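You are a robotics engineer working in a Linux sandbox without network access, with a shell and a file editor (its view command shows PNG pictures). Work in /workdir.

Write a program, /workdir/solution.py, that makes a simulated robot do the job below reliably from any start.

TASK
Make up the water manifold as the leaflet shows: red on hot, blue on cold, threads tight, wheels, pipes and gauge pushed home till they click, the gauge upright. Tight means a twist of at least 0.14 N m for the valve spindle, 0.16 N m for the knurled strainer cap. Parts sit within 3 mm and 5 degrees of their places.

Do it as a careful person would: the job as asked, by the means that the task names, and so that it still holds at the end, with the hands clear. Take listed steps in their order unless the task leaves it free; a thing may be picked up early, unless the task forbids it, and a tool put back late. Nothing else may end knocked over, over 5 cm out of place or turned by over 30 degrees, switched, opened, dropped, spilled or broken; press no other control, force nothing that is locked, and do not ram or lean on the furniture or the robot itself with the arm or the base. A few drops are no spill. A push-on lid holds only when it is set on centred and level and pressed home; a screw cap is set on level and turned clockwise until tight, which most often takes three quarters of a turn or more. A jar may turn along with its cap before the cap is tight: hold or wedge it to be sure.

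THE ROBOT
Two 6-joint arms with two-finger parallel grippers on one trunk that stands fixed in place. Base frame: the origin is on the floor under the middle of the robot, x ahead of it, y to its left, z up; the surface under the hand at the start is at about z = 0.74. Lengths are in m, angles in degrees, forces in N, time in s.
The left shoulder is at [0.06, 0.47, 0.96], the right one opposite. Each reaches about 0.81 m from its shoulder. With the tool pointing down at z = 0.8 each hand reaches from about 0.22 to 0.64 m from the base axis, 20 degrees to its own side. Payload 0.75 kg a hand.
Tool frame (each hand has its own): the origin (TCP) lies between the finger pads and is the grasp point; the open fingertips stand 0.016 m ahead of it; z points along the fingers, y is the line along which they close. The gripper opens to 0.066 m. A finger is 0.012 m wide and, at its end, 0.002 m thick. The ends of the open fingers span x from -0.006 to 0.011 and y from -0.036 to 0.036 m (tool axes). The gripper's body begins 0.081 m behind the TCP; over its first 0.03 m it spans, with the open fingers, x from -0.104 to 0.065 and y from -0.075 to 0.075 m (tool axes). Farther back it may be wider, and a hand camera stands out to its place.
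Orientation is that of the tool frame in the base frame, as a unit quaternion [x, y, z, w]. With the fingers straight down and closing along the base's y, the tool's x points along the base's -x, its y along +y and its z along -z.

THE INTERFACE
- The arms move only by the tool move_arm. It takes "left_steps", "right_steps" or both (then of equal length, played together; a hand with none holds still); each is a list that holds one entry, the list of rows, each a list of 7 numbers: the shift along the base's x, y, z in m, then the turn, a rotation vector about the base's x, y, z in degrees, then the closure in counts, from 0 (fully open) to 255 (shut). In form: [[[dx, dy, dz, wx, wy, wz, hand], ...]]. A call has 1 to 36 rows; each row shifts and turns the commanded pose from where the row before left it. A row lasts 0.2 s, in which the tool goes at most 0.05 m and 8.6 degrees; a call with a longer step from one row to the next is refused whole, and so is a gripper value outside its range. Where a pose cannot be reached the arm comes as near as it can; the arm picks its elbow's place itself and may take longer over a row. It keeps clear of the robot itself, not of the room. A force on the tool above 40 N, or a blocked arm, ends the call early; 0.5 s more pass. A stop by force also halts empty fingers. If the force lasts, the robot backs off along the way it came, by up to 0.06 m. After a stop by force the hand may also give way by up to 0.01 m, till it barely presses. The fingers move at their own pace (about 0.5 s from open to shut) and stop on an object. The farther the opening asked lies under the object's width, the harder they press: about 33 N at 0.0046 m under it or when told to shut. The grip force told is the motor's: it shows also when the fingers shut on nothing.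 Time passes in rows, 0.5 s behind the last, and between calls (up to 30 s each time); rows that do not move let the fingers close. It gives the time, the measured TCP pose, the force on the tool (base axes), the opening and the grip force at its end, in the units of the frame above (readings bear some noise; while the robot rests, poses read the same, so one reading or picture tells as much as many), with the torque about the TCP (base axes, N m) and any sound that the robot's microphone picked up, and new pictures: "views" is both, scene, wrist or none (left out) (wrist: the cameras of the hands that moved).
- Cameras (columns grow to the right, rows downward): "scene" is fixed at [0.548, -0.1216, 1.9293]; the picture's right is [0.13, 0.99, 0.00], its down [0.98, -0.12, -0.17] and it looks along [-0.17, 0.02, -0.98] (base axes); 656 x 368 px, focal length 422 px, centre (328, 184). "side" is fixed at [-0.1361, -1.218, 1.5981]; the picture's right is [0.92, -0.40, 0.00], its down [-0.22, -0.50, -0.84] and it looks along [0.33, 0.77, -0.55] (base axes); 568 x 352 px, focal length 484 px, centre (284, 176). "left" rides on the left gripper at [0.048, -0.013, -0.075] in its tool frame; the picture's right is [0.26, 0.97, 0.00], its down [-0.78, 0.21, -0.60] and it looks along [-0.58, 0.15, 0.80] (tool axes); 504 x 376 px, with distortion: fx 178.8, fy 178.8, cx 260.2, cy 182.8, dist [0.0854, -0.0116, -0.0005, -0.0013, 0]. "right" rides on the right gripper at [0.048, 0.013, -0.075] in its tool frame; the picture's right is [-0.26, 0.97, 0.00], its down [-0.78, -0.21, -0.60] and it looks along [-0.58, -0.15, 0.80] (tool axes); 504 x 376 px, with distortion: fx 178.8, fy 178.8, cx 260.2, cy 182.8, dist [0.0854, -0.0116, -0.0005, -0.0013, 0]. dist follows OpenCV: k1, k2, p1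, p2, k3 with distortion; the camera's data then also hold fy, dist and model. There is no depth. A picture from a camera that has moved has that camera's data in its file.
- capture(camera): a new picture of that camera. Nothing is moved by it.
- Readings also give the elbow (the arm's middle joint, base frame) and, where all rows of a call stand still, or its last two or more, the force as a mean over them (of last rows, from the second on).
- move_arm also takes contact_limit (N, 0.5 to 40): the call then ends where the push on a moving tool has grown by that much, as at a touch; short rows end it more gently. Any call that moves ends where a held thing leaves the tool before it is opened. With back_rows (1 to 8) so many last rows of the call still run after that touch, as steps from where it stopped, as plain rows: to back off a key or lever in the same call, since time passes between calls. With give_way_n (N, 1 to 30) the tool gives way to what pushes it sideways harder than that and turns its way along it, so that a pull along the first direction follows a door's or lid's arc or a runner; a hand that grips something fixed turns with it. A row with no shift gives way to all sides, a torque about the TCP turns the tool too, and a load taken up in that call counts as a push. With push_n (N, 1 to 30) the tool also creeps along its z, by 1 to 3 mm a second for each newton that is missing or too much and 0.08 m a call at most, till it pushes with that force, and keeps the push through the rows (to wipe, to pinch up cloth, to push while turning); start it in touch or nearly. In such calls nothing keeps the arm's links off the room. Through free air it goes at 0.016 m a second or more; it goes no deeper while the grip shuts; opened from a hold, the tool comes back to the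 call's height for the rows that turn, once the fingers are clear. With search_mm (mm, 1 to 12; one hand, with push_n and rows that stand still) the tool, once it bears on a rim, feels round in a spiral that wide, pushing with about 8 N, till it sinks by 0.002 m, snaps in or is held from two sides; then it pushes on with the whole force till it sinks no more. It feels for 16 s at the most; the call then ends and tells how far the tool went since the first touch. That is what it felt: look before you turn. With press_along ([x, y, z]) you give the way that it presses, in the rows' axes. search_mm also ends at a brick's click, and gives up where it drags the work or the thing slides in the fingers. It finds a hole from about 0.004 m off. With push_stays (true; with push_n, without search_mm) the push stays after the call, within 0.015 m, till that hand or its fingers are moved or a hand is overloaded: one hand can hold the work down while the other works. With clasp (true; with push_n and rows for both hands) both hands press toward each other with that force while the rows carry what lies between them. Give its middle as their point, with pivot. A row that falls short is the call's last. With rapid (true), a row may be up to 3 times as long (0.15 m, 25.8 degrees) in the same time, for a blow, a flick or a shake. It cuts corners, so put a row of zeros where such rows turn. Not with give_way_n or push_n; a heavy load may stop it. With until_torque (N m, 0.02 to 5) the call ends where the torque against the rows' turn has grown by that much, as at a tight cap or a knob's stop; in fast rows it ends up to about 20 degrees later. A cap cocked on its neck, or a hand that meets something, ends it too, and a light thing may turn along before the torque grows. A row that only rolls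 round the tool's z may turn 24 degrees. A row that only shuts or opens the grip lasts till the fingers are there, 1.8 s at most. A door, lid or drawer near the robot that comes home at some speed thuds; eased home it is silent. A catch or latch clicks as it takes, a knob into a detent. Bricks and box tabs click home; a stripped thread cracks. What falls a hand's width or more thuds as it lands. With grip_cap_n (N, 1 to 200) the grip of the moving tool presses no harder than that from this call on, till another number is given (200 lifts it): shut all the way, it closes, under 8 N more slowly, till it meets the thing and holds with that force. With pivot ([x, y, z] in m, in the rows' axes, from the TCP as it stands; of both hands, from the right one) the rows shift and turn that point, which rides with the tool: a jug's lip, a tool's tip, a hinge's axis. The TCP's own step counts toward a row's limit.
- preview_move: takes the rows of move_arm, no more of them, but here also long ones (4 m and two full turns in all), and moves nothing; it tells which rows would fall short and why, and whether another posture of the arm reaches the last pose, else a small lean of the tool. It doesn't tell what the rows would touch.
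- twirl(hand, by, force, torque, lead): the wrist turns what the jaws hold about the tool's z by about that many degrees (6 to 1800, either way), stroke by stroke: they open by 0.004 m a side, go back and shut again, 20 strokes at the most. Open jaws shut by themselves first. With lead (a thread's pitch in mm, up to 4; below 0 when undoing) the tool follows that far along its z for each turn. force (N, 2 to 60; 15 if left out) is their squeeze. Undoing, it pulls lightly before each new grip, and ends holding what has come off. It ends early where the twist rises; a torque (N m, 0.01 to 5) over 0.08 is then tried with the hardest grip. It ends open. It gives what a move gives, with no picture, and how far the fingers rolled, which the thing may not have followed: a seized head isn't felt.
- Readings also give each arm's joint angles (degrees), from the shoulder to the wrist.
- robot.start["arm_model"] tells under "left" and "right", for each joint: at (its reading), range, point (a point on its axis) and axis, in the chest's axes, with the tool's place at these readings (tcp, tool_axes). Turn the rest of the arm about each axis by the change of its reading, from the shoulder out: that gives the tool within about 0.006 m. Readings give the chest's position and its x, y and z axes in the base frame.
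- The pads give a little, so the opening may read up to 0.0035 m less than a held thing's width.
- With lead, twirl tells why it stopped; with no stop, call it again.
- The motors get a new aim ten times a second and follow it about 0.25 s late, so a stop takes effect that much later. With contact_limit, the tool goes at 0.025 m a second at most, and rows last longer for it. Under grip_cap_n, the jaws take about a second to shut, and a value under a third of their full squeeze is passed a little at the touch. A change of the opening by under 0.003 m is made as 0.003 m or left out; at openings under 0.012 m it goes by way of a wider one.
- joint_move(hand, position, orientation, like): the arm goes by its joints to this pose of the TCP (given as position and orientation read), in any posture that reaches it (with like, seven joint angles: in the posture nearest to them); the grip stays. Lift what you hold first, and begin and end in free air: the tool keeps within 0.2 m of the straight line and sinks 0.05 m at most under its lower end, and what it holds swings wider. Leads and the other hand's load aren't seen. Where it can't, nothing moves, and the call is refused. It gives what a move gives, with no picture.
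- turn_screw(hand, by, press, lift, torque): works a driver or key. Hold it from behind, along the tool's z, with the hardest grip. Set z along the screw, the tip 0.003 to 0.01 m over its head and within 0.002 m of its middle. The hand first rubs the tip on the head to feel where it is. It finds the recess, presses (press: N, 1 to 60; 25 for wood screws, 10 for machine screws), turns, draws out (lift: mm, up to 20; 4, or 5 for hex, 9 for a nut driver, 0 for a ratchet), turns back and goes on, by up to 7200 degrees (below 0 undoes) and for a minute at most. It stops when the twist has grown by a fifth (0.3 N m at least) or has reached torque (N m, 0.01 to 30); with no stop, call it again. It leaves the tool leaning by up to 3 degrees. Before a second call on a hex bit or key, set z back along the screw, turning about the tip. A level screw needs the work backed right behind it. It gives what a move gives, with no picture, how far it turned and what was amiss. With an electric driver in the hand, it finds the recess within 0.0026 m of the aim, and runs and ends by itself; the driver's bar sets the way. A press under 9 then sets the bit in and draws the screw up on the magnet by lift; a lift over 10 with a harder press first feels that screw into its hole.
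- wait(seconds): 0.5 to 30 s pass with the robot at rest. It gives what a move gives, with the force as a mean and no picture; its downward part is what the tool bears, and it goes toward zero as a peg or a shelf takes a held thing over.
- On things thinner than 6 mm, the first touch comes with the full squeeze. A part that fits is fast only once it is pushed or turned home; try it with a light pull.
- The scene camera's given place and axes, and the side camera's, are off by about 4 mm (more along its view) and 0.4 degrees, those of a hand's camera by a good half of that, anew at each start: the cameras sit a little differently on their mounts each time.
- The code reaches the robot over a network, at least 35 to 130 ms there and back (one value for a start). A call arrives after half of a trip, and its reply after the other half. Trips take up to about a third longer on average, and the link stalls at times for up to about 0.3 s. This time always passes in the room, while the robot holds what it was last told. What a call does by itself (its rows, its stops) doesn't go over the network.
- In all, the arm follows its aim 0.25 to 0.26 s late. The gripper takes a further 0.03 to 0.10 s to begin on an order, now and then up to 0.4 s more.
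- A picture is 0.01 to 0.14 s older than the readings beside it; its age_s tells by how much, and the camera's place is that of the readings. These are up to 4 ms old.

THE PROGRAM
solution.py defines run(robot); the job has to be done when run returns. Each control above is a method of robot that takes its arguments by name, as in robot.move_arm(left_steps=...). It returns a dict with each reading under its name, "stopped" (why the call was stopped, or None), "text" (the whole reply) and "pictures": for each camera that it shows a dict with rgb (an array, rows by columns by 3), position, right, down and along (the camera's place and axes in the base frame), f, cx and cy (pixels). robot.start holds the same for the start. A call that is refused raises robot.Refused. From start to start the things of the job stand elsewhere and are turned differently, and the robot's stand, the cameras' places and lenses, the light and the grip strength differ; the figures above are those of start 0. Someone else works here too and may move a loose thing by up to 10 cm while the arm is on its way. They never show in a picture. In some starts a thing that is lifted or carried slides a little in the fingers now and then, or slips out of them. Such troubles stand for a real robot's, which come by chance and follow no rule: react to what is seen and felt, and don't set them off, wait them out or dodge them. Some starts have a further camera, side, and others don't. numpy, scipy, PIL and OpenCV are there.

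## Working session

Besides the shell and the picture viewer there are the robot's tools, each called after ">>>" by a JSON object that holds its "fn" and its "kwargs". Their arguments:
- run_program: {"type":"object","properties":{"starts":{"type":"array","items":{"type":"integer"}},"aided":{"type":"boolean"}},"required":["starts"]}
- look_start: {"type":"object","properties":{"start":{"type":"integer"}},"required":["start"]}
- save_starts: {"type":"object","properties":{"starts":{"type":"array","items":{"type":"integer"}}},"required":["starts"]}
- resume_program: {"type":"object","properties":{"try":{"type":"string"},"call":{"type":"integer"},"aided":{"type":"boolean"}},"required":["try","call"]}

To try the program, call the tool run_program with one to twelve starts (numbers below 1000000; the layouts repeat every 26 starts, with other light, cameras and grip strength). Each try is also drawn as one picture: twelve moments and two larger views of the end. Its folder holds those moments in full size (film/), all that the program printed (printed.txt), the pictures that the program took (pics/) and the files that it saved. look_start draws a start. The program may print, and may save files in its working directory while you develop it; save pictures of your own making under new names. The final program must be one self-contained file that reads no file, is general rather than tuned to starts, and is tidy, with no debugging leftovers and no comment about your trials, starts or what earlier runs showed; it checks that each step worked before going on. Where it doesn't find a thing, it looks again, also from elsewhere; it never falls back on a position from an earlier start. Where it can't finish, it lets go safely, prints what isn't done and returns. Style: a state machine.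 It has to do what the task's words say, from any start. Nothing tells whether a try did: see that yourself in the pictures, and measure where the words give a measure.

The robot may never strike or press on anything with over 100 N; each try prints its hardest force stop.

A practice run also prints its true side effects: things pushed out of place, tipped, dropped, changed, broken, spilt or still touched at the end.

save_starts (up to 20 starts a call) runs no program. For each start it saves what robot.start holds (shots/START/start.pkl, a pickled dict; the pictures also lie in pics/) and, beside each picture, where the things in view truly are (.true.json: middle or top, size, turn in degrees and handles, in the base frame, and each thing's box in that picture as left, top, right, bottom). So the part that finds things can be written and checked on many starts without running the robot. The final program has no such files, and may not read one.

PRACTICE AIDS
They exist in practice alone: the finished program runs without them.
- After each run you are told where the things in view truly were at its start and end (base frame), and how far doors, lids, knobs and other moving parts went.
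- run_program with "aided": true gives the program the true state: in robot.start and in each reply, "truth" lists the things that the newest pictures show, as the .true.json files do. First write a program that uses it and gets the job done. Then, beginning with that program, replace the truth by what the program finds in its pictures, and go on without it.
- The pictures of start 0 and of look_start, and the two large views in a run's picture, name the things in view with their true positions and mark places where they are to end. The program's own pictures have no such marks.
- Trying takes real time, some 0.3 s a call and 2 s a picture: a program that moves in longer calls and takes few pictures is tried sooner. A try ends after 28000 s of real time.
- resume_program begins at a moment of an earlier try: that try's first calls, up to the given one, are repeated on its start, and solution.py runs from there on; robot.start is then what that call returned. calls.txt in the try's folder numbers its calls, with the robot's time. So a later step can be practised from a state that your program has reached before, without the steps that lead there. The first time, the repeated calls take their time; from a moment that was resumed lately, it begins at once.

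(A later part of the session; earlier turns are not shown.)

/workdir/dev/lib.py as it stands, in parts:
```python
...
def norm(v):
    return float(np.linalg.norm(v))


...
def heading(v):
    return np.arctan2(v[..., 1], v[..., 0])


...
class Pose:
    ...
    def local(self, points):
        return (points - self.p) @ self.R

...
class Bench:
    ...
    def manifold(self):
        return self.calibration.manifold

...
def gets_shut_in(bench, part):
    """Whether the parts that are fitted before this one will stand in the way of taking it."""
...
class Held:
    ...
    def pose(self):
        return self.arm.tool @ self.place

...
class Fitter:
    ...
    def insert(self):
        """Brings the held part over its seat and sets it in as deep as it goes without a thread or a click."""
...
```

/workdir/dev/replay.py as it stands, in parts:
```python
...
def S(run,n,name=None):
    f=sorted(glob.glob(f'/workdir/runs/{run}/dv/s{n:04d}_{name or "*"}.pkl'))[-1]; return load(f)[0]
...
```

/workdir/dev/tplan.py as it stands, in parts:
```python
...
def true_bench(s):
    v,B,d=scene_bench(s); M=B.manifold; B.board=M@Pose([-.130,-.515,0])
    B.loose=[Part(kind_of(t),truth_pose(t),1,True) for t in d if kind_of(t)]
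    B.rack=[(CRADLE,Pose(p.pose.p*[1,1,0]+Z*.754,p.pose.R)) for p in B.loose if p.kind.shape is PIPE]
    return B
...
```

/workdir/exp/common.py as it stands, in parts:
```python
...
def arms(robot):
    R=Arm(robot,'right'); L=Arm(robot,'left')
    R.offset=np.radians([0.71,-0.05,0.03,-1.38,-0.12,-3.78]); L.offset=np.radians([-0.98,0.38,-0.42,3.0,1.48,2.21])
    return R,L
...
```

View /workdir/start0/pics/000_scene.png

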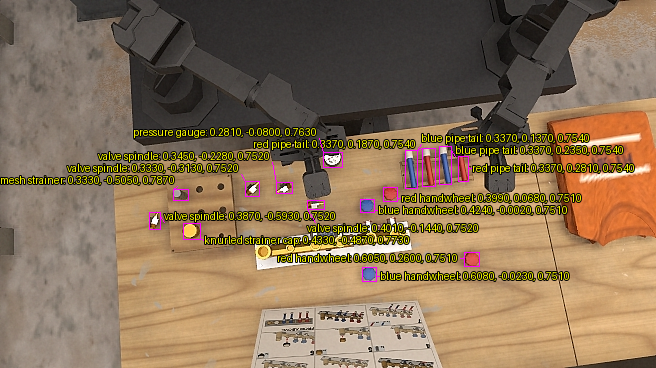

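```bash
cd /workdir; export OMP_NUM_THREADS=1; for r in 16 18 21; do echo "=== $r"; python dev/lg.py 029_start$r | cut -c1-330; done
```

```text
=== 16
 [0 set_up] [3 calibrate]
 [32 survey].........................
 [107 choose] red wheel 2 left 21.9 lay [ 70. -124. 11.] w36 skew15 lean27 [107 close_in] [112 pick] >>pick: the red wheel is not between the fingers
 [113 recover]
 [116 survey].......
 [134 choose] red wheel 2 left 8.9 lay [ 93. -51. 11.] w36 skew0 lean30 [134 close_in] [139 pick] h.82 [145 lay] h.88
 [156 choose] spindle 3 left 4.8 insert [-141. -82. 12.] w25 skew0 lean50 [156 close_in] [161 pick] h.73 [167 insert] refused refused refused h.55 h.56 h.57[-1.4 0.5 2.2] sink4.9(F11/19) h.51[-0.1 -0.3 -4.6] [184 let_go] [187 screw] left 3.2 (30, 60)------------------ T(26.6/0.13/1.3) T(26.6/0.10/2.8) [291 inspect] seated 0.78 [
 [296 choose] spindle 4 left 5.3 insert [-119. -149. 12.] w25 skew0 lean35 [296 close_in] [302 pick] h.80 [312 insert] h.77 h.73 h.72[-0.4 0.8 2.7] sink7.0(F2/3) h.75[-0.5 -0. -6.6] [324 let_go] [327 screw] right 2.8 (25, 60)------------------ T(26.6/0.17/1.8) T(26.6/0.16/1.9) [431 inspect] seated 0.76 [ 0.2 -0. -11.9] OK
 [436 choose] spindle 2 right 8.1 insert [ -83. -363. 12.] w25 skew0 lean35 [436 close_in] [441 pick] h.77 [447 insert] refused h.74 h.74 h.72[-1.1 -1.5 -0.4] sink7.0(F2/9) h.73[-0.1 -0.3 -6.6] [460 let_go] [463 screw] left 1.6 (20, 120)-------- T(24.9/0.33/2.5) T(24.9/0.31/2.3) [537 inspect] seated 0.72 [ 0.1 -0.1 -11.9] OK
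 [541 choose] spindle 1 right 7.6 lay [ 40. -685. 12.] w25 skew-0 lean0 [541 close_in] [546 pick] h.75 [554 lay] h.73
 [566 choose] spindle 1 left 3.8 insert [-115. -180. 12.] w25 skew0 lean40 [566 close_in] [571 pick] h.79 [577 insert] refused h.76 h.78 h.77[0.1 1.4 4. ] sink6.7(F11/19) h.77[0.1 0.7 -6.5] [594 let_go] [597 screw] left 0.5 (0, 180)----- T(26.3/0.28/0.2) T(26.3/0.30/1.3) [663 inspect] seated 0.75 [ 0.1 -0. -12.1] OK
 [668 choose] blue wheel 3 left 0.9 insert [-13. 109. 11.] w36 skew0 lean30 [668 close_in] [673 pick] h.86 [679 insert] h.83 h.79 h.77[-0.3 0.3 1.9] sink11.4(F2/-0) h.76[-0.7 0.5 -10.6] [692 push] snap sink12.5(F11/22) [695 let_go] [698 inspect] seated 0.86 [ -0.2 0.5 -12.3] OK
 [701 choose] blue wheel 4 left 5.0 insert [-86. 285. 11.] w36 skew0 lean40 [701 close_in] [707 pick] h.86 [713 insert] h.87 h.84 h.85[-0.2 0.4 5. ] sink10.5(F5/5) h.85[-0.4 0.3 -10.3] [726 push] snap sink12.6(F14/21) [730 let_go] [733 inspect] seated 0.86 [ -0.3 0.4 -12.2] OK
 [736 choose] red wheel 2 left 0.7 insert [-214. -160. 11.] w36 skew0 lean15 [736 close_in] [741 pick] h.83 [747 insert] h.84 h.86 h.84[0.7 -0.4 6.3] sink11.7(F2/3) h.82[0.2 -0. -11.8] [760 push] snap sink13.4(F11/18) [763 let_go] [766 inspect] seated 0.90 [ -0.1 0.6 -12.3] OK
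 [769 choose] red wheel 1 left 1.4 insert [105. 14. 11.] w36 skew0 lean40 [769 close_in] [774 pick] h.87 [780 insert] h.86 h.82 h.80[-2.1 0.3 3.2] sink10.9(F8/11) h.84[-0.9 1.3 -10.6] [794 push] snap sink13.2(F14/22) [798 let_go] [801 inspect] seated 0.84 [ -0.3 0.5 -12.2] OK
 [804 choose] strainer right 0.4 insert [-111. -808. 27.] w22 skew0 lean15 [804 close_in] >>close_in: the strainer is not where it was
 [808 survey].....
 [823 choose] strainer right 0.4 insert [-183. -558. 48.] w22 skew0 lean16 [823 close_in] [828 pick] !833 move_arm stopped in row 4 (right hand): the held thing left the tool; the commanded pose is now the measured one stopped in row 4 (right hand) >>pick: the right arm stopped in row 4 (right hand): the held thing left the tool
 [833 recover]
 [836 survey]....
 [846 choose] strainer right 3.6 insert [ 199. -772. 11.] w22 skew0 lean40 [846 close_in] >>close_in: the strainer is not where it was
 [850 choose] strainer right 0.4 insert [ 85. -793. 27.] w22 skew0 lean15 [850 close_in] >>close_in: the strainer is not where it was
 [854 survey]..................
 [904 choose] strainer right 0.4 insert [ -24. -791. 27.] w22 skew0 lean15 [904 close_in] >>close_in: the strainer is not where it was
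 [907 survey]......................................................................
 [1113 choose] strainer right 5.0 insert [ -4. -791. 11.] w22 skew0 lean45 [1113 close_in] >>close_in: the strainer is not where it was
 [1118 choose] strainer right 50.0 lay [ -4. -800. 11.] w22 skew9 lean3 [1118 close_in] >>close_in: the strainer is not where it was
 [1120 survey]............................
 [1204 choose] strainer none >>choose: no strainer can be taken
 [1204 survey]...............
 [1251 choose] strainer right 3.6 insert [ 89. -817. 11.] w22 skew0 lean50 [1251 close_in] >>close_in: the strainer is not where it was
 [1254 survey]..........................
 [1331 choose] strainer right 44.1 lay [ 67. -811. 11.] w22 skew0 lean3 [1331 close_in] >>close_in: the strainer is not where it was
 [1335 survey]...................................
 [1430 choose] strainer right 8.0 lay [ 63. -816. 11.] w22 skew0 lean0 [1430 close_in] [1436 pick] >>pick: the strainer is not between the fingers
 [1437 recover]
 [1440 survey].....
 [1452 choose] dial -109.0/-109 gauge right 0.3 insert [-107. -278. 23.] w49 skew0 lean20 [1454 close_in] [1457 pick] h.65 [1463 insert] h.69 h.62 h.65[0.2 -1. 3.8] sink11.7(F2/5) h.64[-0.2 -0.4 -11.7] [1475 push] snap sink13.4(F8/20) [1477 let_go] [1480 inspect] seated 0.80 [ 0.1 0.1 -13.9] dial -89.3/-90 OK
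 [1483 choose] blue pipe 3 left 1.3 insert [-179. 83. 16.] w20 skew0 lean0 [1483 close_in] [1488 pick] h.81 [1496 insert] h.80 h.80 h.76[-1.9 0.5 5.9] sink16.4(F2/11) h.70[-2.5 0.7 -16.9] [1508 push] snap sink20.5(F11/5) [1512 let_go] [1515 inspect] seated 0.74 [ 0.2 0.1 -17.3] OK
 [1518 choose] blue pipe 4 left 4.8 insert [-178. 181. 12.] w20 skew0 lean1 [1518 close_in] [1522 pick] h.82 [1528 insert] h.78 h.76 h.73[-2.6 1.5 5.5] sink16.9(F2/14) h.74[-0.2 0.7 -16.9] [1541 push] snap sink20.1(F14/26) [1546 let_go] [1549 inspect] seated 0.80 [ 0.2 0.2 -17. ] OK
 [1552 choose] red pipe 2 left 1.5 insert [-178. 131. 12.] w20 skew0 lean0 [1552 close_in] [1556 pick] h.81 [1564 insert] h.81 h.82 h.80[-1.4 0. 5.9] sink17.0(F2/12) h.65[-0.6 0.6 -16.9] [1578 push] snap sink20.2(F11/24) [1582 let_go] [1585 inspect] seated 0.73 [ 0.1 -0.1 -16.2] OK
 [1588 choose] red pipe 1 left 2.3 insert [-178. 227. 13.] w20 skew0 lean0 [1588 close_in] [1592 pick] h.81 [1600 insert] h.82 h.83 h.80[-2.6 0.2 5.1] sink15.5(F2/8) h.68[-1.2 0.8 -15.4] [1614 push] snap sink20.0(F11/16) [1618 let_go] [1621 inspect] seated 0.74 [ 0.2 -0. -17.4] OK
 [1624 choose] [1624 finish] >>undone ['strainer', 'strainer cap'] calls 1625 real 3300 cpu 726
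=== 18
 [0 set_up] [3 calibrate]
 [33 survey]............
 [63 choose] spindle 3 none >>choose: no spindle can be taken
 [63 survey]................
 [107 choose] spindle 3 right 28.6 drag [ 66. -269. 12.] [ 15.5 -58. 0. ] lean26 [107 close_in] [113 drag]..
 [121 choose] spindle 3 right 4.5 insert [-232. -149. 12.] w25 skew0 lean40 [121 close_in] [127 pick] h.78 [133 insert] refused h.75 h.74 h.74[-1.3 -2.2 1.2] sink7.3(F5/10) h.66[0.6 0.1 -6.6] [147 let_go] [150 screw] left 4.7 (45, 60)------------------ T(25.3/0.07/0.8)------------ [313 inspect] seated 0.69 [ 0. 0.1 -11.9] [317 s
 [371 choose] spindle 4 right 7.5 insert [-148. -325. 12.] w25 skew0 lean30 [371 close_in] [376 pick] h.75 [382 insert] h.77 h.74 h.73[-1.6 -1. 1.8] sink7.0(F2/8) h.74[-0.1 0.2 -6.8] [394 let_go] [397 screw] right 3.4 (35, 60)------------------ T(26.9/0.07/1.5) T(26.9/0.09/2.3) [504 inspect] seated 0.72 [ 0.2 0.1 -11.9] OK
 [509 choose] spindle 2 right 8.8 lay [-215. -375. 13.] w25 skew0 lean0 [509 close_in] [513 pick] h.80 [521 lay] h.80
 [531 choose] spindle 2 left 4.7 insert [-229. -154. 12.] w25 skew0 lean30 [531 close_in] [536 pick] h.82 [542 insert] refused refused refused refused h.80 h.80 h.80[-0.5 -0. 3.1] sink7.0(F5/13) h.80[0.1 0.2 -6.6] [559 let_go] [562 screw] left 3.0 (30, 60)----------------- T(26.5/0.20/3.0) T(26.7/0.18/3.2) [663 inspect] seated 0
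 [668 choose] spindle 1 right 17.0 lay [ 77. -329. 12.] w7 skew9 lean24 [668 close_in] [673 pick] h.59 [679 lay] refused h.00 >>lay: the spindle is not seen in the fingers
 [683 recover] [684 insert] [684 lay] h.00 >>lay: the spindle is not seen in the fingers
 [686 recover] [687 lay] h.00 >>lay: the spindle is not seen in the fingers
 [689 recover] [690 insert] [690 lay] h.00 >>lay: the spindle is not seen in the fingers
 [692 recover] [693 insert] [693 lay] h.00 >>lay: the spindle is not seen in the fingers
 [695 recover] [696 lay] h.00 >>lay: the spindle is not seen in the fingers
 [698 recover] [699 insert] [699 lay] h.00 >>lay: the spindle is not seen in the fingers
 [701 recover] [702 insert] [702 lay] h.00 >>lay: the spindle is not seen in the fingers
 [704 recover] [705 lay] h.00 >>lay: the spindle is not seen in the fingers
 [707 recover] >>undone ['spindle 1', 'blue wheel 3', 'blue wheel 4', 'red wheel 2', 'red wheel 1', 'strainer', 'strainer cap', 'gauge', 'blue p
=== 21
 [0 set_up] [3 calibrate]
 [32 survey]......................
 [89 choose] spindle 4 left 22.0 drag [ 42. -64. 14.] [15.5 58. 0. ] lean38 [89 close_in] [93 drag]...
 [103 choose] spindle 4 right 25.4 lay [ 40. -222. 12.] w7 skew18 lean30 [103 close_in] [108 pick] h.78 [116 lay] h.68
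 [128 choose] spindle 4 right 3.9 insert [-117. -260. 12.] w25 skew0 lean50 [128 close_in] refused >>close_in: the spindle is not where it was
 [134 survey]..
 [140 choose] spindle 4 right 4.1 insert [-108. -255. 12.] w25 skew0 lean50 [140 close_in] refused [147 pick] h.69 [157 insert] refused refused refused h.51 h.52 h.53[-1.1 -1.8 1.9] sink5.1(F11/19) h.60[0.3 -0. -4.8] [175 let_go] [178 screw] right 3.4 (35, 60)----------------- T(24.3/0.25/1.4) T(26.5/0.01/1.6) [278 inspect] seat
 [282 choose] spindle 3 left 5.4 insert [-172. -183. 12.] w25 skew0 lean35 [282 close_in] [287 pick] h.68 [293 insert] refused h.68 h.63 h.66[0.2 -0.1 2.9] sink5.1(F11/22) h.63[0.6 -0.1 -5.1] [309 let_go] [312 screw] left 2.8 (20, 60)------------------ T(26.7/0.21/1.7) T(26.7/0.16/1.5) [424 inspect] seated 0.70 [ 0. -0. -12.1] O
 [429 choose] spindle 2 right 7.4 lay [-209. -275. 12.] w25 skew0 lean0 [429 close_in] [434 pick] h.82 [440 lay] h.81
 [449 choose] spindle 2 left 3.6 insert [-178. -201. 12.] w25 skew0 lean45 [449 close_in] [454 pick] h.70 [460 insert] refused h.62 h.57 h.61[0. 1.2 2.4] sink4.2(F11/19) h.57[0.4 0.3 -4.1] [475 let_go] [478 screw] left 0.9 (5, 180)------ T(26.4/0.29/4.2) T(26.7/0.25/2.8) [546 inspect] seated 0.76 [ 0.2 -0.1 -12.1] OK
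 [550 choose] spindle 1 left 18.3 lay [54. -6. 11.] w7 skew-0 lean10 [550 close_in] [556 pick] h.00 >>pick: the spindle is not seen in the fingers
 [570 recover] [571 insert] [571 lay] refused h.00 >>lay: the spindle is not seen in the fingers
 [576 recover] [577 lay] h.00 >>lay: the spindle is not seen in the fingers
 [579 recover] [580 insert] [580 lay] h.00 >>lay: the spindle is not seen in the fingers
 [582 recover] [583 insert] [583 lay] h.00 >>lay: the spindle is not seen in the fingers
 [585 recover] [586 lay] h.00 >>lay: the spindle is not seen in the fingers
 [588 recover] [589 insert] [589 lay] h.00 >>lay: the spindle is not seen in the fingers
 [591 recover] [592 insert] [592 lay] h.00 >>lay: the spindle is not seen in the fingers
 [594 recover] [595 lay] h.00 >>lay: the spindle is not seen in the fingers
 [597 recover] >>undone ['spindle 1', 'blue wheel 4', 'blue wheel 3', 'red wheel 2', 'red wheel 1', 'strainer', 'strainer cap', 'gauge', 'blue p
```

```bash
cd /workdir; export OMP_NUM_THREADS=1; for r in 24 25; do echo "=== $r"; python dev/lg.py 029_start$r | grep -v "OK$" | cut -c1-330; done; grep -n "stroke" runs/029_start10/log.txt | sed -n 1,75p | cut -c1-120
```

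```text
=== 24
 [0 set_up] [3 calibrate]
 [32 survey]....................
 [84 choose] red wheel 2 right 32.8 drag [ 65. -160. 11.] [ 15.5 -58. 0. ] lean34 [84 close_in] [89 drag]..
 [96 choose] red wheel 2 right 16.0 lay [ 72. -191. 11.] w36 skew-13 lean30 [96 close_in] [101 pick] h.69 [107 lay] refused refused h.66
 [425 choose] spindle 1 right 10.6 lay [-269. -238. 12.] w25 skew-0 lean40 [425 close_in] >>close_in: the spindle is not where it was
 [429 survey]...
 [436 choose] spindle 1 right 7.6 lay [-161. -292. 12.] w25 skew0 lean0 [436 close_in] [440 pick] h.81 [450 lay] h.80
 [837 choose] blue wheel 4 left 5.0 lay [118. 73. 11.] w36 skew0 lean40 [837 close_in] [843 pick] h.79 [849 lay] h.81
 [897 choose] strainer right 0.4 insert [-299. -156. 28.] w22 skew0 lean15 [897 close_in] >>close_in: the strainer is not where it was
 [1236 choose] [1236 finish] >>undone [] calls 1237 real 1966 cpu 118
=== 25
 [0 set_up] [3 calibrate]
 [32 survey]................
 [71 choose] gauge right 13.3 lay [ 79. -209. 23.] w49 skew-6 lean45 [71 close_in] [75 pick] h.53 [83 lay] h.72
 [94 choose] spindle 3 right 32.1 drag [ 72. -283. 12.] [ -0. -60. 0.] lean26 [94 close_in] [100 drag]..
 [107 choose] spindle 3 right 18.4 lay [ 70. -343. 12.] w25 skew-17 lean15 [107 close_in] [111 pick] h.35 [119 lay] refused refused h.35
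 [131 choose] spindle 3 left 3.7 insert [-249. -157. 13.] w25 skew0 lean40 [131 close_in] >>close_in: the spindle is not where it was
 [402 choose] spindle 2 right 11.0 lay [-258. -522. 13.] w46 skew90 lean10 [402 close_in] [406 pick] h.75 [418 lay] h.83
 [428 choose] spindle 2 left 3.7 insert [-249. -157. 13.] w25 skew0 lean40 [428 close_in] [433 pick] h.75 [441 insert] h.75 h.74 h.79[0.7 0.3 3.7] sink7.1(F2/7) h.77[0.3 0.2 -6.7] [452 let_go] [455 screw] left 2.9 (25, 60)---------------- !544 move_arm stopped in row 4 (left hand): the held thing left the tool; the commanded pos
 [578 choose] spindle 1 none >>choose: no spindle can be taken
 [578 survey].......
 [598 choose] spindle 1 right 7.5 lay [ -89. -340. 12.] w25 skew0 lean0 [598 close_in] [603 pick] h.61 [611 lay] h.69
 [770 choose] blue wheel 4 left 5.5 lay [-50. 104. 12.] w36 skew0 lean0 [770 close_in] [776 pick] h.82 [782 lay] h.83
 [889 choose] strainer right 8.9 lay [-311. -418. 12.] w22 skew0 lean0 [889 close_in] >>close_in: the strainer is not where it was
 [1030 choose] dial -38.0/-39 gauge right 11.6 lay [-296. -568. 26.] w49 skew0 lean20 [1033 close_in] >>close_in: the gauge is not where it was
 [1035 choose] dial -38.0/-39 gauge right 19.6 lay [-324. -162. 26.] w49 skew-0 lean30 [1037 close_in] [1041 pick] >>pick: the gauge is not between the fingers
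 [1042 recover]
 [1045 survey].
 [1126 choose] blue pipe 4 left 6.0 lay [-179. 181. 12.] w20 skew0 lean0 [1126 close_in] [1130 pick] h.80 [1136 lay] h.76
 [1146 choose] blue pipe 4 right 1.4 insert [-228. -77. 13.] w20 skew0 lean5 [1146 close_in] >>close_in: the blue pipe is not where it was
 [1258 choose] [1258 finish] >>undone [] calls 1259 real 2089 cpu 167
134:  strokes right 4.6 q[ 36  55  54  40  38 -58] (45, 60)
136:  stroke 194 60 False 23.5/-0.20/3.3 23.5/-0.07/3.3
137:  stroke 199 60 False 23.5/-0.14/2.5 23.2/-0.04/2.6
138:  stroke 204 60 False 23.5/-0.11/2.5 23.2/-0.08/2.1
139:  stroke 209 60 False 23.2/-0.16/1.4 23.2/-0.08/1.6
140:  stroke 214 60 False 23.2/-0.16/0.8 23.2/-0.13/0.8
141:  stroke 219 60 False 23.2/-0.15/1.5 23.2/-0.07/1.5
142:  stroke 224 60 False 23.5/-0.14/2.1 23.5/-0.04/1.7
143:  stroke 229 60 False 23.2/-0.15/0.9 23.2/-0.06/1.2
144:  stroke 234 60 False 23.5/-0.12/2.0 23.2/-0.07/2.2
145:  stroke 239 60 False 23.2/-0.11/1.2 23.2/-0.05/0.9
146:  stroke 244 60 False 23.2/-0.16/1.2 23.2/-0.12/1.9
147:  stroke 249 60 False 23.2/-0.13/1.4 23.2/-0.16/1.3
148:  stroke 254 60 False 23.2/-0.14/0.7 23.2/-0.10/0.7
149:  stroke 259 60 False 23.2/-0.13/0.7 23.2/-0.10/1.4
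150:  stroke 264 60 False 23.5/-0.11/1.1 23.2/-0.08/1.9
151:  stroke 269 60 False 23.2/-0.17/0.8 23.2/-0.07/1.1
152:  stroke 274 60 False 23.2/-0.13/0.9 23.2/-0.12/1.6
153:  stroke 279 60 False 23.2/-0.16/0.7 23.2/0.05/1.0
154:  stroke 283 30 True 26.1/0.02/0.8
155:  stroke 288 60 False 26.1/0.06/1.4 25.2/-0.03/2.0
156:  stroke 293 60 False 26.1/0.05/1.4 25.5/-0.05/1.8
157:  stroke 298 60 False 26.1/0.06/0.8 25.2/-0.01/1.8
158:  stroke 303 60 False 26.1/-0.00/0.9 25.2/0.02/1.3
159:  stroke 308 60 False 26.1/-0.02/0.6 25.2/0.07/1.4
160:  stroke 313 60 False 26.1/0.07/1.0 25.5/0.02/1.5
161:  stroke 318 60 False 26.1/0.01/1.4 25.8/-0.06/1.5
162:  stroke 323 60 False 26.1/0.00/1.2 25.2/-0.05/1.4
163:  stroke 328 60 False 26.1/0.13/1.0 25.2/0.01/2.1
164:  stroke 333 60 False 26.1/0.06/1.0 25.2/-0.09/1.4
165:  stroke 338 60 False 26.1/0.02/1.0 25.2/0.04/0.8
166:  stroke 343 60 False 26.1/0.04/1.7 25.5/-0.02/1.4
171:  strokes right 5.0 q[ 36  56  54  40  38 -59] (45, 60)
173:  stroke 362 60 False 25.8/0.00/1.6 25.2/-0.02/2.0
174:  stroke 367 60 False 25.8/0.05/1.0 25.5/-0.00/1.8
175:  stroke 372 60 False 25.8/0.03/1.8 25.2/-0.00/2.1
176:  stroke 377 60 False 25.8/0.04/2.0 25.5/-0.06/2.1
177:  stroke 382 60 False 26.1/0.09/2.0 25.2/0.09/2.8
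178:  stroke 387 60 False 25.8/0.05/1.2 25.2/-0.02/1.9
179:  stroke 392 60 False 25.8/0.06/1.3 25.5/0.03/2.2
180:  stroke 397 60 False 25.8/0.01/2.1 25.5/0.01/2.6
181:  stroke 402 60 False 25.8/0.00/1.7 25.2/-0.01/2.6
182:  stroke 407 60 False 25.8/-0.01/1.6 25.2/0.00/2.7
183:  stroke 412 60 False 25.5/0.13/2.6 24.9/-0.02/3.2
184:  stroke 416 30 True 25.8/0.19/2.4
185:  stroke 421 60 False 25.8/0.11/2.3 25.2/0.01/3.0
186:  stroke 426 60 False 25.5/0.09/2.4 25.2/-0.00/1.6
187:  stroke 431 60 False 25.8/-0.04/1.6 25.2/-0.05/2.1
188:  stroke 436 60 False 26.1/-0.01/0.8 25.5/-0.01/1.7
189:  stroke 441 60 False 26.1/0.01/1.3 25.5/0.00/2.0
190:  stroke 446 60 False 25.8/0.07/1.8 25.5/-0.04/2.0
191:  stroke 451 60 False 26.1/0.10/0.8 25.2/-0.03/1.4
192:  stroke 456 60 False 26.1/0.01/1.6 25.2/-0.01/2.0
193:  stroke 461 60 False 26.1/-0.02/1.4 25.8/-0.07/1.8
194:  stroke 466 60 False 26.1/0.07/1.5 25.2/-0.04/2.1
195:  stroke 471 60 False 26.1/0.05/1.5 25.5/-0.04/2.7
196:  stroke 476 60 False 25.8/0.01/1.9 25.2/-0.01/2.2
197:  stroke 481 60 False 25.5/0.06/2.6 25.2/-0.01/2.4
198:  stroke 486 60 False 25.8/0.02/1.8 25.5/0.01/2.6
199:  stroke 491 60 False 25.8/0.02/2.2 25.2/0.00/2.6
200:  stroke 496 60 False 25.8/0.07/2.2 25.2/0.04/2.5
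201:  stroke 501 60 False 25.8/0.08/1.8 25.2/0.06/3.5
202:  stroke 506 60 False 25.8/0.01/0.7 24.9/0.03/3.1
203:  stroke 511 60 False 25.8/0.06/1.6 25.2/0.09/1.5
208:  strokes right 5.1 q[ 36  56  54  40  38 -59] (45, 60)
210:  stroke 531 60 False 26.1/0.01/1.5 25.5/0.07/1.5
211:  stroke 536 60 False 26.1/0.06/1.0 25.2/0.01/1.7
212:  stroke 541 60 False 26.1/0.02/1.4 25.5/-0.04/2.2
213:  stroke 546 60 False 26.1/0.05/2.1 25.5/0.01/2.6
214:  stroke 551 60 False 26.1/0.07/1.7 25.5/-0.02/2.5
215:  stroke 556 60 False 25.8/0.08/1.3 25.2/-0.00/2.3
216:  stroke 561 60 False 25.8/0.12/1.0 25.5/0.00/2.0
217:  stroke 566 60 False 25.8/0.01/1.4 25.2/0.02/2.7
218:  stroke 571 60 False 26.1/0.06/1.3 25.8/-0.09/2.1
219:  stroke 576 60 False 26.1/0.03/2.3 25.5/0.03/3.0
```

```bash
cd /workdir; ls runs/029_start24 runs/029_start24/film | head -40; cat runs/029_start24/printed.txt | tail -5; ls dev exp; cat dev/truthy.py; du -sh runs; df -h /workdir | tail -1
```

```text
runs/029_start24:
calls.txt
dv
film
film.png
log.txt
pics
printed.txt
solution.py

runs/029_start24/film:
00_0s.png
01_54s.png
02_103s.png
03_176s.png
04_274s.png
05_421s.png
06_642s.png
07_769s.png
08_947s.png
09_1168s.png
10_1436s.png
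11_1690s.png
close_in: the spindle is not where it was
close_in: the strainer is not where it was
dev:
G1.pkl
G2.pkl
G3.pkl
__pycache__
ba.py
ba2.py
ba3.py
d1.txt
dims.py
dims2.py
dv.py
ed.py
edge.py
fr.py
fr2.py
fr3.py
fr4.py
fr5.py
fr6.py
grip.py
hand.pkl
harness.py
kc.py
kin.py
lab.py
lg.py
lib.py
mani.py
plot.py
rec.pkl
recs.py
replay.py
st_cal0.pkl
st_cap.pkl
st_captight.pkl
st_chov.pkl
st_gauge.pkl
st_ghov.pkl
st_hov0.pkl
st_in0.pkl
st_mesh.pkl
st_phov.pkl
st_pipe.pkl
st_wheel.pkl
st_whov.pkl
sv.py
sv2.py
sv3.py
sv4.py
t.py
t1.py
t2.py
t3.py
t4.py
t5.py
t6.py
t7.py
tbias.py
tbias2.py
tdet.py
thand.py
thand2.py
thard.py
thard2.py
thard3.py
tpick.py
tplan.py
truthy.py
twrist.py
twrist2.py
util.py
views.pkl
views2.pkl
views3.pkl

exp:
common.py
e1.py
e10.py
e11.py
e12.py
e13.py
e2.py
e3.py
e4.py
e5.py
e6.py
e7.py
e8.py
e9.py
full.py
rec.py
from lib import *
def truth_pose(t):
    c=np.array(t['centre']); y=t['yaw']*DEG; h=t['size'][2]
    R=rot_z(y)@rot_x(t['tilt']*DEG)
    return Pose(c-R[:,2]*h/2,R)
SH={'spindle':SPINDLE,'wheel':WHEEL,'mesh':STRAINER,'cap':CAP,'gauge':GAUGE,'pipe':PIPE}
def shape_of(t): return next((s for k,s in SH.items() if k in t['name']),None)
1.8G	runs
/dev/vda        252G  3.6G   78G   5% /
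```

View /workdir/runs/029_start24/film.png

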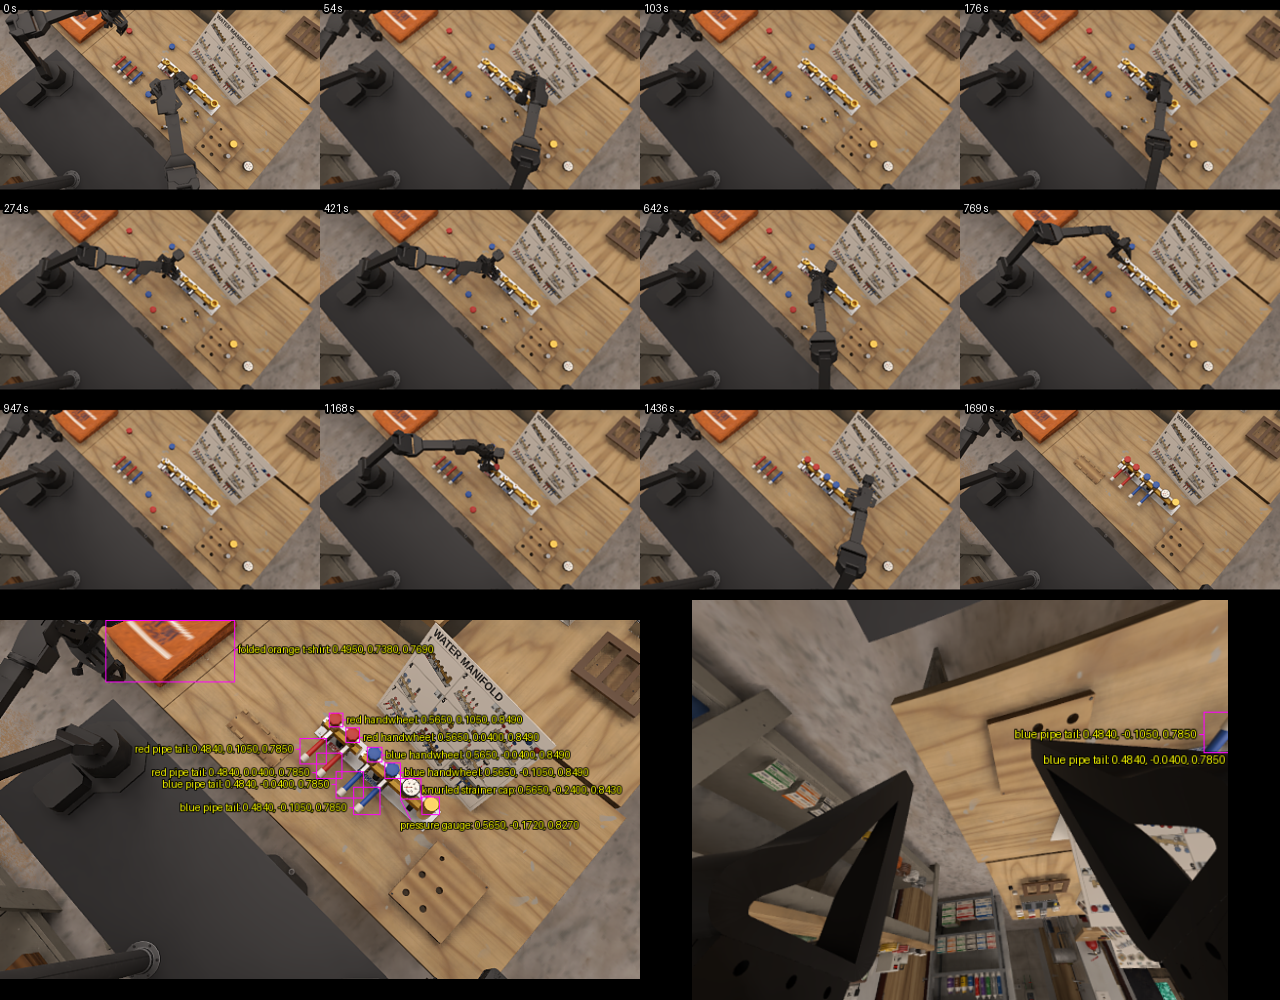

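```bash
cd /workdir; cat dev/thard3.py dev/tplan.py dev/plot.py | head -120; sed -n 1,30p dev/recs.py; ls shots
```

```text
from tplan import *
from thard import HARD
for s,x,y in [HARD[i] for i in map(int,sys.argv[1:])]:
    B=true_bench(s); p=min(B.loose,key=lambda p:norm(B.manifold.local(p.middle)[:2]*1000-[x,y])); T=Terrain(B.things(p)); print(s,p.kind.name,x,y)
    for g in free_grips(p,True):
      for side in SIDES:
        tools=p.pose@g.grasps; sw=approach(tools); c,q=reach_cost(side,sw); c0,_=reach_cost(side,sw[:,2:]); k=np.flatnonzero(np.isfinite(c0+slant_cost(tools)))
        if not len(k): continue
        S=np.array([[np.concatenate(z) for z in zip(*[T.slack(sw[kk,i],widened(g.width,.01)) for kk in np.array_split(k,len(k)//300+1)])] for i in range(3)]).min(1)*1000
        j=S[2].argmax(); j2=S.min(0).argmax(); print('  ',side[0],round(g.width*1000),len(k),np.isfinite(c[k]).sum(),'best end',S[:,j],c[k[j]].round(1),'best all',S[:,j2],c[k[j2]].round(1))
from tdet import *
import sys
def true_bench(s):
    v,B,d=scene_bench(s); M=B.manifold; B.board=M@Pose([-.130,-.515,0])
    B.loose=[Part(kind_of(t),truth_pose(t),1,True) for t in d if kind_of(t)]
    B.rack=[(CRADLE,Pose(p.pose.p*[1,1,0]+Z*.754,p.pose.R)) for p in B.loose if p.kind.shape is PIPE]
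    return B
def sim(s):
    B=true_bench(s); out=[]; t0=time.time()
    while any(not j.pose for j in B.jobs) and len(out)<40:
        due=[j for j in B.jobs if not j.pose]; first={j.kind:j for j in reversed(due)}
        urgent=[p for k,j in first.items() if j.effort<30 for p in B.candidates(k) if gets_shut_in(B,p)]
        job=first[urgent[0].kind] if urgent else due[0]; job.effort+=4; k=job.kind
        T=Terrain(B.things()); fitting={sd:fitting_costs(sd,job,B.manifold,T) for sd in SIDES}; txt=('!' if urgent else '')+k.name.split()[-1][:2]
        c=plan_fetch(B,urgent[:1] or B.candidates(k),fitting,job is due[0])
        if not c: out.append(txt+':NONE'+str([B.manifold.local(p.middle)*1000 for p in urgent[:1]])); break
        txt+='%s%s%.0f'%(c.side[0].upper(),dict(insert='',lay='~',drag='>')[c.purpose],c.cost)
        if c.purpose=='insert': B.loose.remove(c.part); job.pose=job.at(k.home)
        elif c.purpose=='drag': txt+=str((c.move[:2]*1000).round()); c.part.pose=c.part.pose.shifted(.85*c.move)
        else:
            T=Terrain(B.things(c.part)); sk=90-angle_between(c.grasp.R[:,1],Z)/DEG
            if abs(sk)>6 or c.width!=k.waist.width: txt+='(w%.0f,sk%.0f)'%(c.width*1000,sk)
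            c.part.pose=plan_laying(c.side,k,squared(c.grasp.inv()),c.width,T,fitting,staging_poses(k,T,fitting,False)).pose
        out.append(txt)
    print(s,'%.0fs'%(time.time()-t0),*out,flush=True)
if __name__=='__main__':
    for s in map(int,sys.argv[1:]): sim(s)
import cv2,numpy as np
COL=[(200,0,0),(0,140,0),(0,0,220),(0,140,200),(160,0,160),(0,0,0),(200,140,0),(120,120,120)]
def scatter(x,y,c=None,title='',size=(400,300),xl=None,yl=None,r=2):
    W,H=size; im=np.full((H,W,3),255,np.uint8); x,y=np.asarray(x,float),np.asarray(y,float)
    xl=xl or (x.min(),x.max()); yl=yl or (y.min(),y.max())
    px=lambda a:(30+(a-xl[0])/(xl[1]-xl[0]+1e-12)*(W-40)); py=lambda b:(H-20-(b-yl[0])/(yl[1]-yl[0]+1e-12)*(H-40))
    def ticks(l):
        s=10**np.floor(np.log10((l[1]-l[0])/2+1e-12)); s*=5 if (l[1]-l[0])/s>14 else 2 if (l[1]-l[0])/s>8 else 1
        return np.arange(np.ceil(l[0]/s),l[1]/s+1e-9)*s
    for t in ticks(xl): cv2.line(im,(int(px(t)),20),(int(px(t)),H-20),(215,)*3); cv2.putText(im,'%g'%round(t,6),(int(px(t))-8,H-6),0,.35,(0,0,0))
    for t in ticks(yl): cv2.line(im,(30,int(py(t))),(W-10,int(py(t))),(215,)*3); cv2.putText(im,'%g'%round(t,6),(0,int(py(t))+4),0,.35,(0,0,0))
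    c=np.zeros(len(x),int) if c is None else np.unique(c,return_inverse=True)[1]
    for a,b,k in zip(px(x),py(y),c): cv2.circle(im,(int(a),int(b)),r,COL[k%8],-1,cv2.LINE_AA)
    cv2.putText(im,title,(34,14),0,.45,(0,0,0)); return im
def sheet(ims,n,f='/workdir/v/a.png'):
    ims=list(ims)+[np.full_like(ims[0],255)]*(-len(ims)%n)
    cv2.imwrite(f,np.vstack([np.hstack(ims[i:i+n]) for i in range(0,len(ims),n)]))
from dv import *
def load(run):
    f=open(f'/workdir/runs/{run}/rec.pkl','rb'); out=[]
    while True:
        try: out.append(pickle.load(f))
        except EOFError: return out
class FakeRobot:
    def __init__(s,start): s.start=start
def views_of(run):
    """calibrated wrist views with truth, scene views, calibration"""
    R=load(run); x,p,Rm=pickle.load(open(f'/workdir/runs/{run}/cal.pkl','rb'))
    arms={s:Arm(FakeRobot(R[0][2]),s) for s in SIDES}
    cal=Calibration(arms,Pose(p,Rm)); cal.x=x; cal.manifold=nudged(cal.first,x[:6])
    for s,a in arms.items(): a.offset=x[cal.span(s)][:6].copy()
    out=[];scenes=[]
    for i,(n,k,r) in enumerate(R):
        if not isinstance(r,dict): continue
        if 'left_position' in r:
            for a in arms.values(): a.read(r)
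        for c,pic in r.get('pictures',{}).items():
            if c in SIDES: v=cal.view(arms[c],pic); out.append(v)
            elif c=='scene': v=View(pic,given_pose(pic)); scenes.append(v)
            else: continue
            v.truth=r.get('truth',[]); v.call=i; v.run=run
    return out,scenes,cal
RUNS=['011_start0','012_start4','012_start6','012_start10','012_start21']
def crop(v,p,half_m,size=240,gamma=0.8):
    c=v.project(p); h=half_m/norm(p-v.pose.p)*v.focal[0]
    A=np.array([[2*h/size,0,c[0]-h],[0,2*h/size,c[1]-h]])
    im=cv2.warpAffine((255*(v.rgb/255.)**gamma).astype(np.uint8),A,(size,size),flags=cv2.INTER_CUBIC|cv2.WARP_INVERSE_MAP)
0
1
10
11
12
13
14
15
16
17
18
19
2
20
21
22
23
24
25
3
4
5
6
7
8
9
```

```bash
cd /workdir/dev; export OMP_NUM_THREADS=1; cat > tcase.py <<'EOF'
from replay import *
CASES=[('029_start15',73),('029_start15',85),('029_start10',102),('029_start18',63),('029_start18',107),('029_start18',668),('029_start21',89),('029_start21',550),('029_start24',84),('029_start25',94),('029_start16',107)]
if __name__=='__main__':
  for run,n in CASES:
    F=S(run,n,'choose'); B=F.bench
    print(run,n,'M',B.manifold.p*1000,'off',*[a.offset/DEG for a in F.hands.arms.values()])
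    for p in B.loose:
        l=B.manifold.local(p.middle)*1000
        if l[0]>20 and -400<l[1]<60: print('   ',p.kind.name,l,'%.2f'%p.score,'yaw %.0f'%(heading(p.pose.axis)/DEG),'dist',[round(norm((p.middle-SHOULDER[s])[:2])*1000) for s in SIDES],gets_shut_in(B,p))
EOF
python tcase.py; python - <<'EOF'
import sys; sys.path.insert(0,'/workdir/dev')
from tplan import *
for s in range(26):
    B=true_bench(s)
    o=[]
    for p in B.loose:
        l=B.manifold.local(p.middle)*1000; d=min(norm((p.middle-SHOULDER[x])[:2]) for x in SIDES)*1000
        if (l[0]>20 and -400<l[1]<60) or d>660: o.append('%s(%d,%d) d%d'%(p.kind.name.split()[-1][:2],l[0],l[1],d))
    print(s,(B.manifold.p[:2]*1000).round(),*o)
EOF
```

```text
029_start15 73 M [520.38  98.78 739.81] off [-0.04 -0.35  0.12 -2.07 -2.78 -2.12] [-0.9  -0.01  0.29  0.47  0.32  1.94]
    red wheel [100.9  -73.76  11.31] 0.83 yaw 177 dist [716, 747] True
029_start15 85 M [520.38  98.78 739.81] off [-0.04 -0.35  0.12 -2.07 -2.78 -2.12] [-0.9  -0.01  0.29  0.47  0.32  1.94]
    red wheel [102.09 -83.61  11.71] 0.92 yaw 104 dist [723, 741] True
029_start10 102 M [565.67  62.17 740.22] off [ 0.79 -0.06  0.04  0.06  1.22  1.96] [ 0.63  0.16 -0.11  0.71 -2.19  1.62]
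    spindle [  35.47 -206.75   14.32] 0.53 yaw 89 dist [821, 634] True
029_start18 63 M [568.94 154.25 739.88] off [-0.36 -0.24  0.32  0.77 -1.68  1.02] [ 0.24  0.14 -0.08 -0.88 -1.02  2.93]
    spindle [  65.25 -269.2    11.9 ] 0.60 yaw -66 dist [820, 675] True
029_start18 107 M [568.94 154.25 739.88] off [-0.36 -0.24  0.32  0.77 -1.68  1.02] [ 0.24  0.14 -0.08 -0.88 -1.02  2.93]
    spindle [  66.33 -268.76   11.92] 0.59 yaw -66 dist [820, 676] True
029_start18 668 M [568.94 154.25 739.88] off [-0.36 -0.24  0.32  0.77 -1.68  1.02] [ 0.24  0.14 -0.08 -0.88 -1.02  2.93]
    spindle [  76.89 -328.72   12.14] 0.64 yaw -50 dist [871, 656] False
029_start21 89 M [519.88 199.12 740.31] off [-0.12 -0.15 -0.15 -1.62 -2.42 -3.3 ] [-0.37  0.2  -0.1  -0.76  0.68 -5.31]
    spindle [ 41.57 -63.96  14.4 ] 0.52 yaw -71 dist [603, 785] True
    spindle [  40.12 -221.63   12.14] 0.47 yaw -7 dist [700, 669] True
029_start21 550 M [519.88 199.12 740.31] off [-0.12 -0.15 -0.15 -1.62 -2.42 -3.3 ] [-0.37  0.2  -0.1  -0.76  0.68 -5.31]
    spindle [53.77 -6.28 11.41] 0.51 yaw -66 dist [584, 838] False
029_start24 84 M [562.34 106.56 739.97] off [ 0.63 -0.11  0.05 -1.4   0.96 -0.23] [-0.59  0.17 -0.28  2.2   0.77  1.76]
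    red wheel [  64.81 -159.76   11.11] 0.88 yaw 138 dist [772, 704] True
029_start25 94 M [567.81 158.54 739.5 ] off [ 0.61 -0.29  0.37 -0.75 -0.34 -3.59] [ 0.01  0.05  0.18  0.98 -2.1  -0.1 ]
    spindle [  72.42 -282.55   12.31] 0.51 yaw 28 dist [831, 677] True
029_start16 107 M [513.01 161.08 740.1 ] off [-0.19 -0.24  0.52  2.61  0.94 -3.59] [ 0.63  0.5  -0.91  0.27 -0.48 -0.64]
    red wheel [  69.91 -123.83   10.97] 0.89 yaw 130 dist [679, 730] True
    red wheel [104.66  13.69  11.18] 0.56 yaw -87 dist [630, 853] False
0 [514.  56.] wh(93,-78) d707
1 [514. 155.] wh(104,55) d616
2 [564. 155.] ga(78,-245) d695
3 [564. 155.]
4 [564. 155.] sp(31,-392) d584
5 [564. 155.] ga(69,-87) d700
6 [514. 106.] sp(36,-362) d535
7 [564. 155.]
8 [514. 256.]
9 [514. 256.] sp(116,-398) d658
10 [564.  56.] sp(36,-209) d626 wh(100,22) d720
11 [564. 205.]
12 [564.  56.] wh(138,158) d692
13 [564. 155.]
14 [564. 106.] wh(128,67) d699
15 [514. 106.] wh(101,-74) d708
16 [514. 155.] wh(105,13) d635 wh(70,-124) d684
17 [564. 205.]
18 [564. 155.] sp(65,-268) d672
19 [514. 256.] ga(63,-196) d661
20 [564.  56.]
21 [514. 205.] sp(41,-63) d594 sp(39,-219) d672
22 [564. 155.]
23 [514. 106.]
24 [564. 106.] wh(64,-160) d704 wh(118,72) d688
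25 [564. 155.] sp(71,-283) d670 ga(79,-210) d716
```

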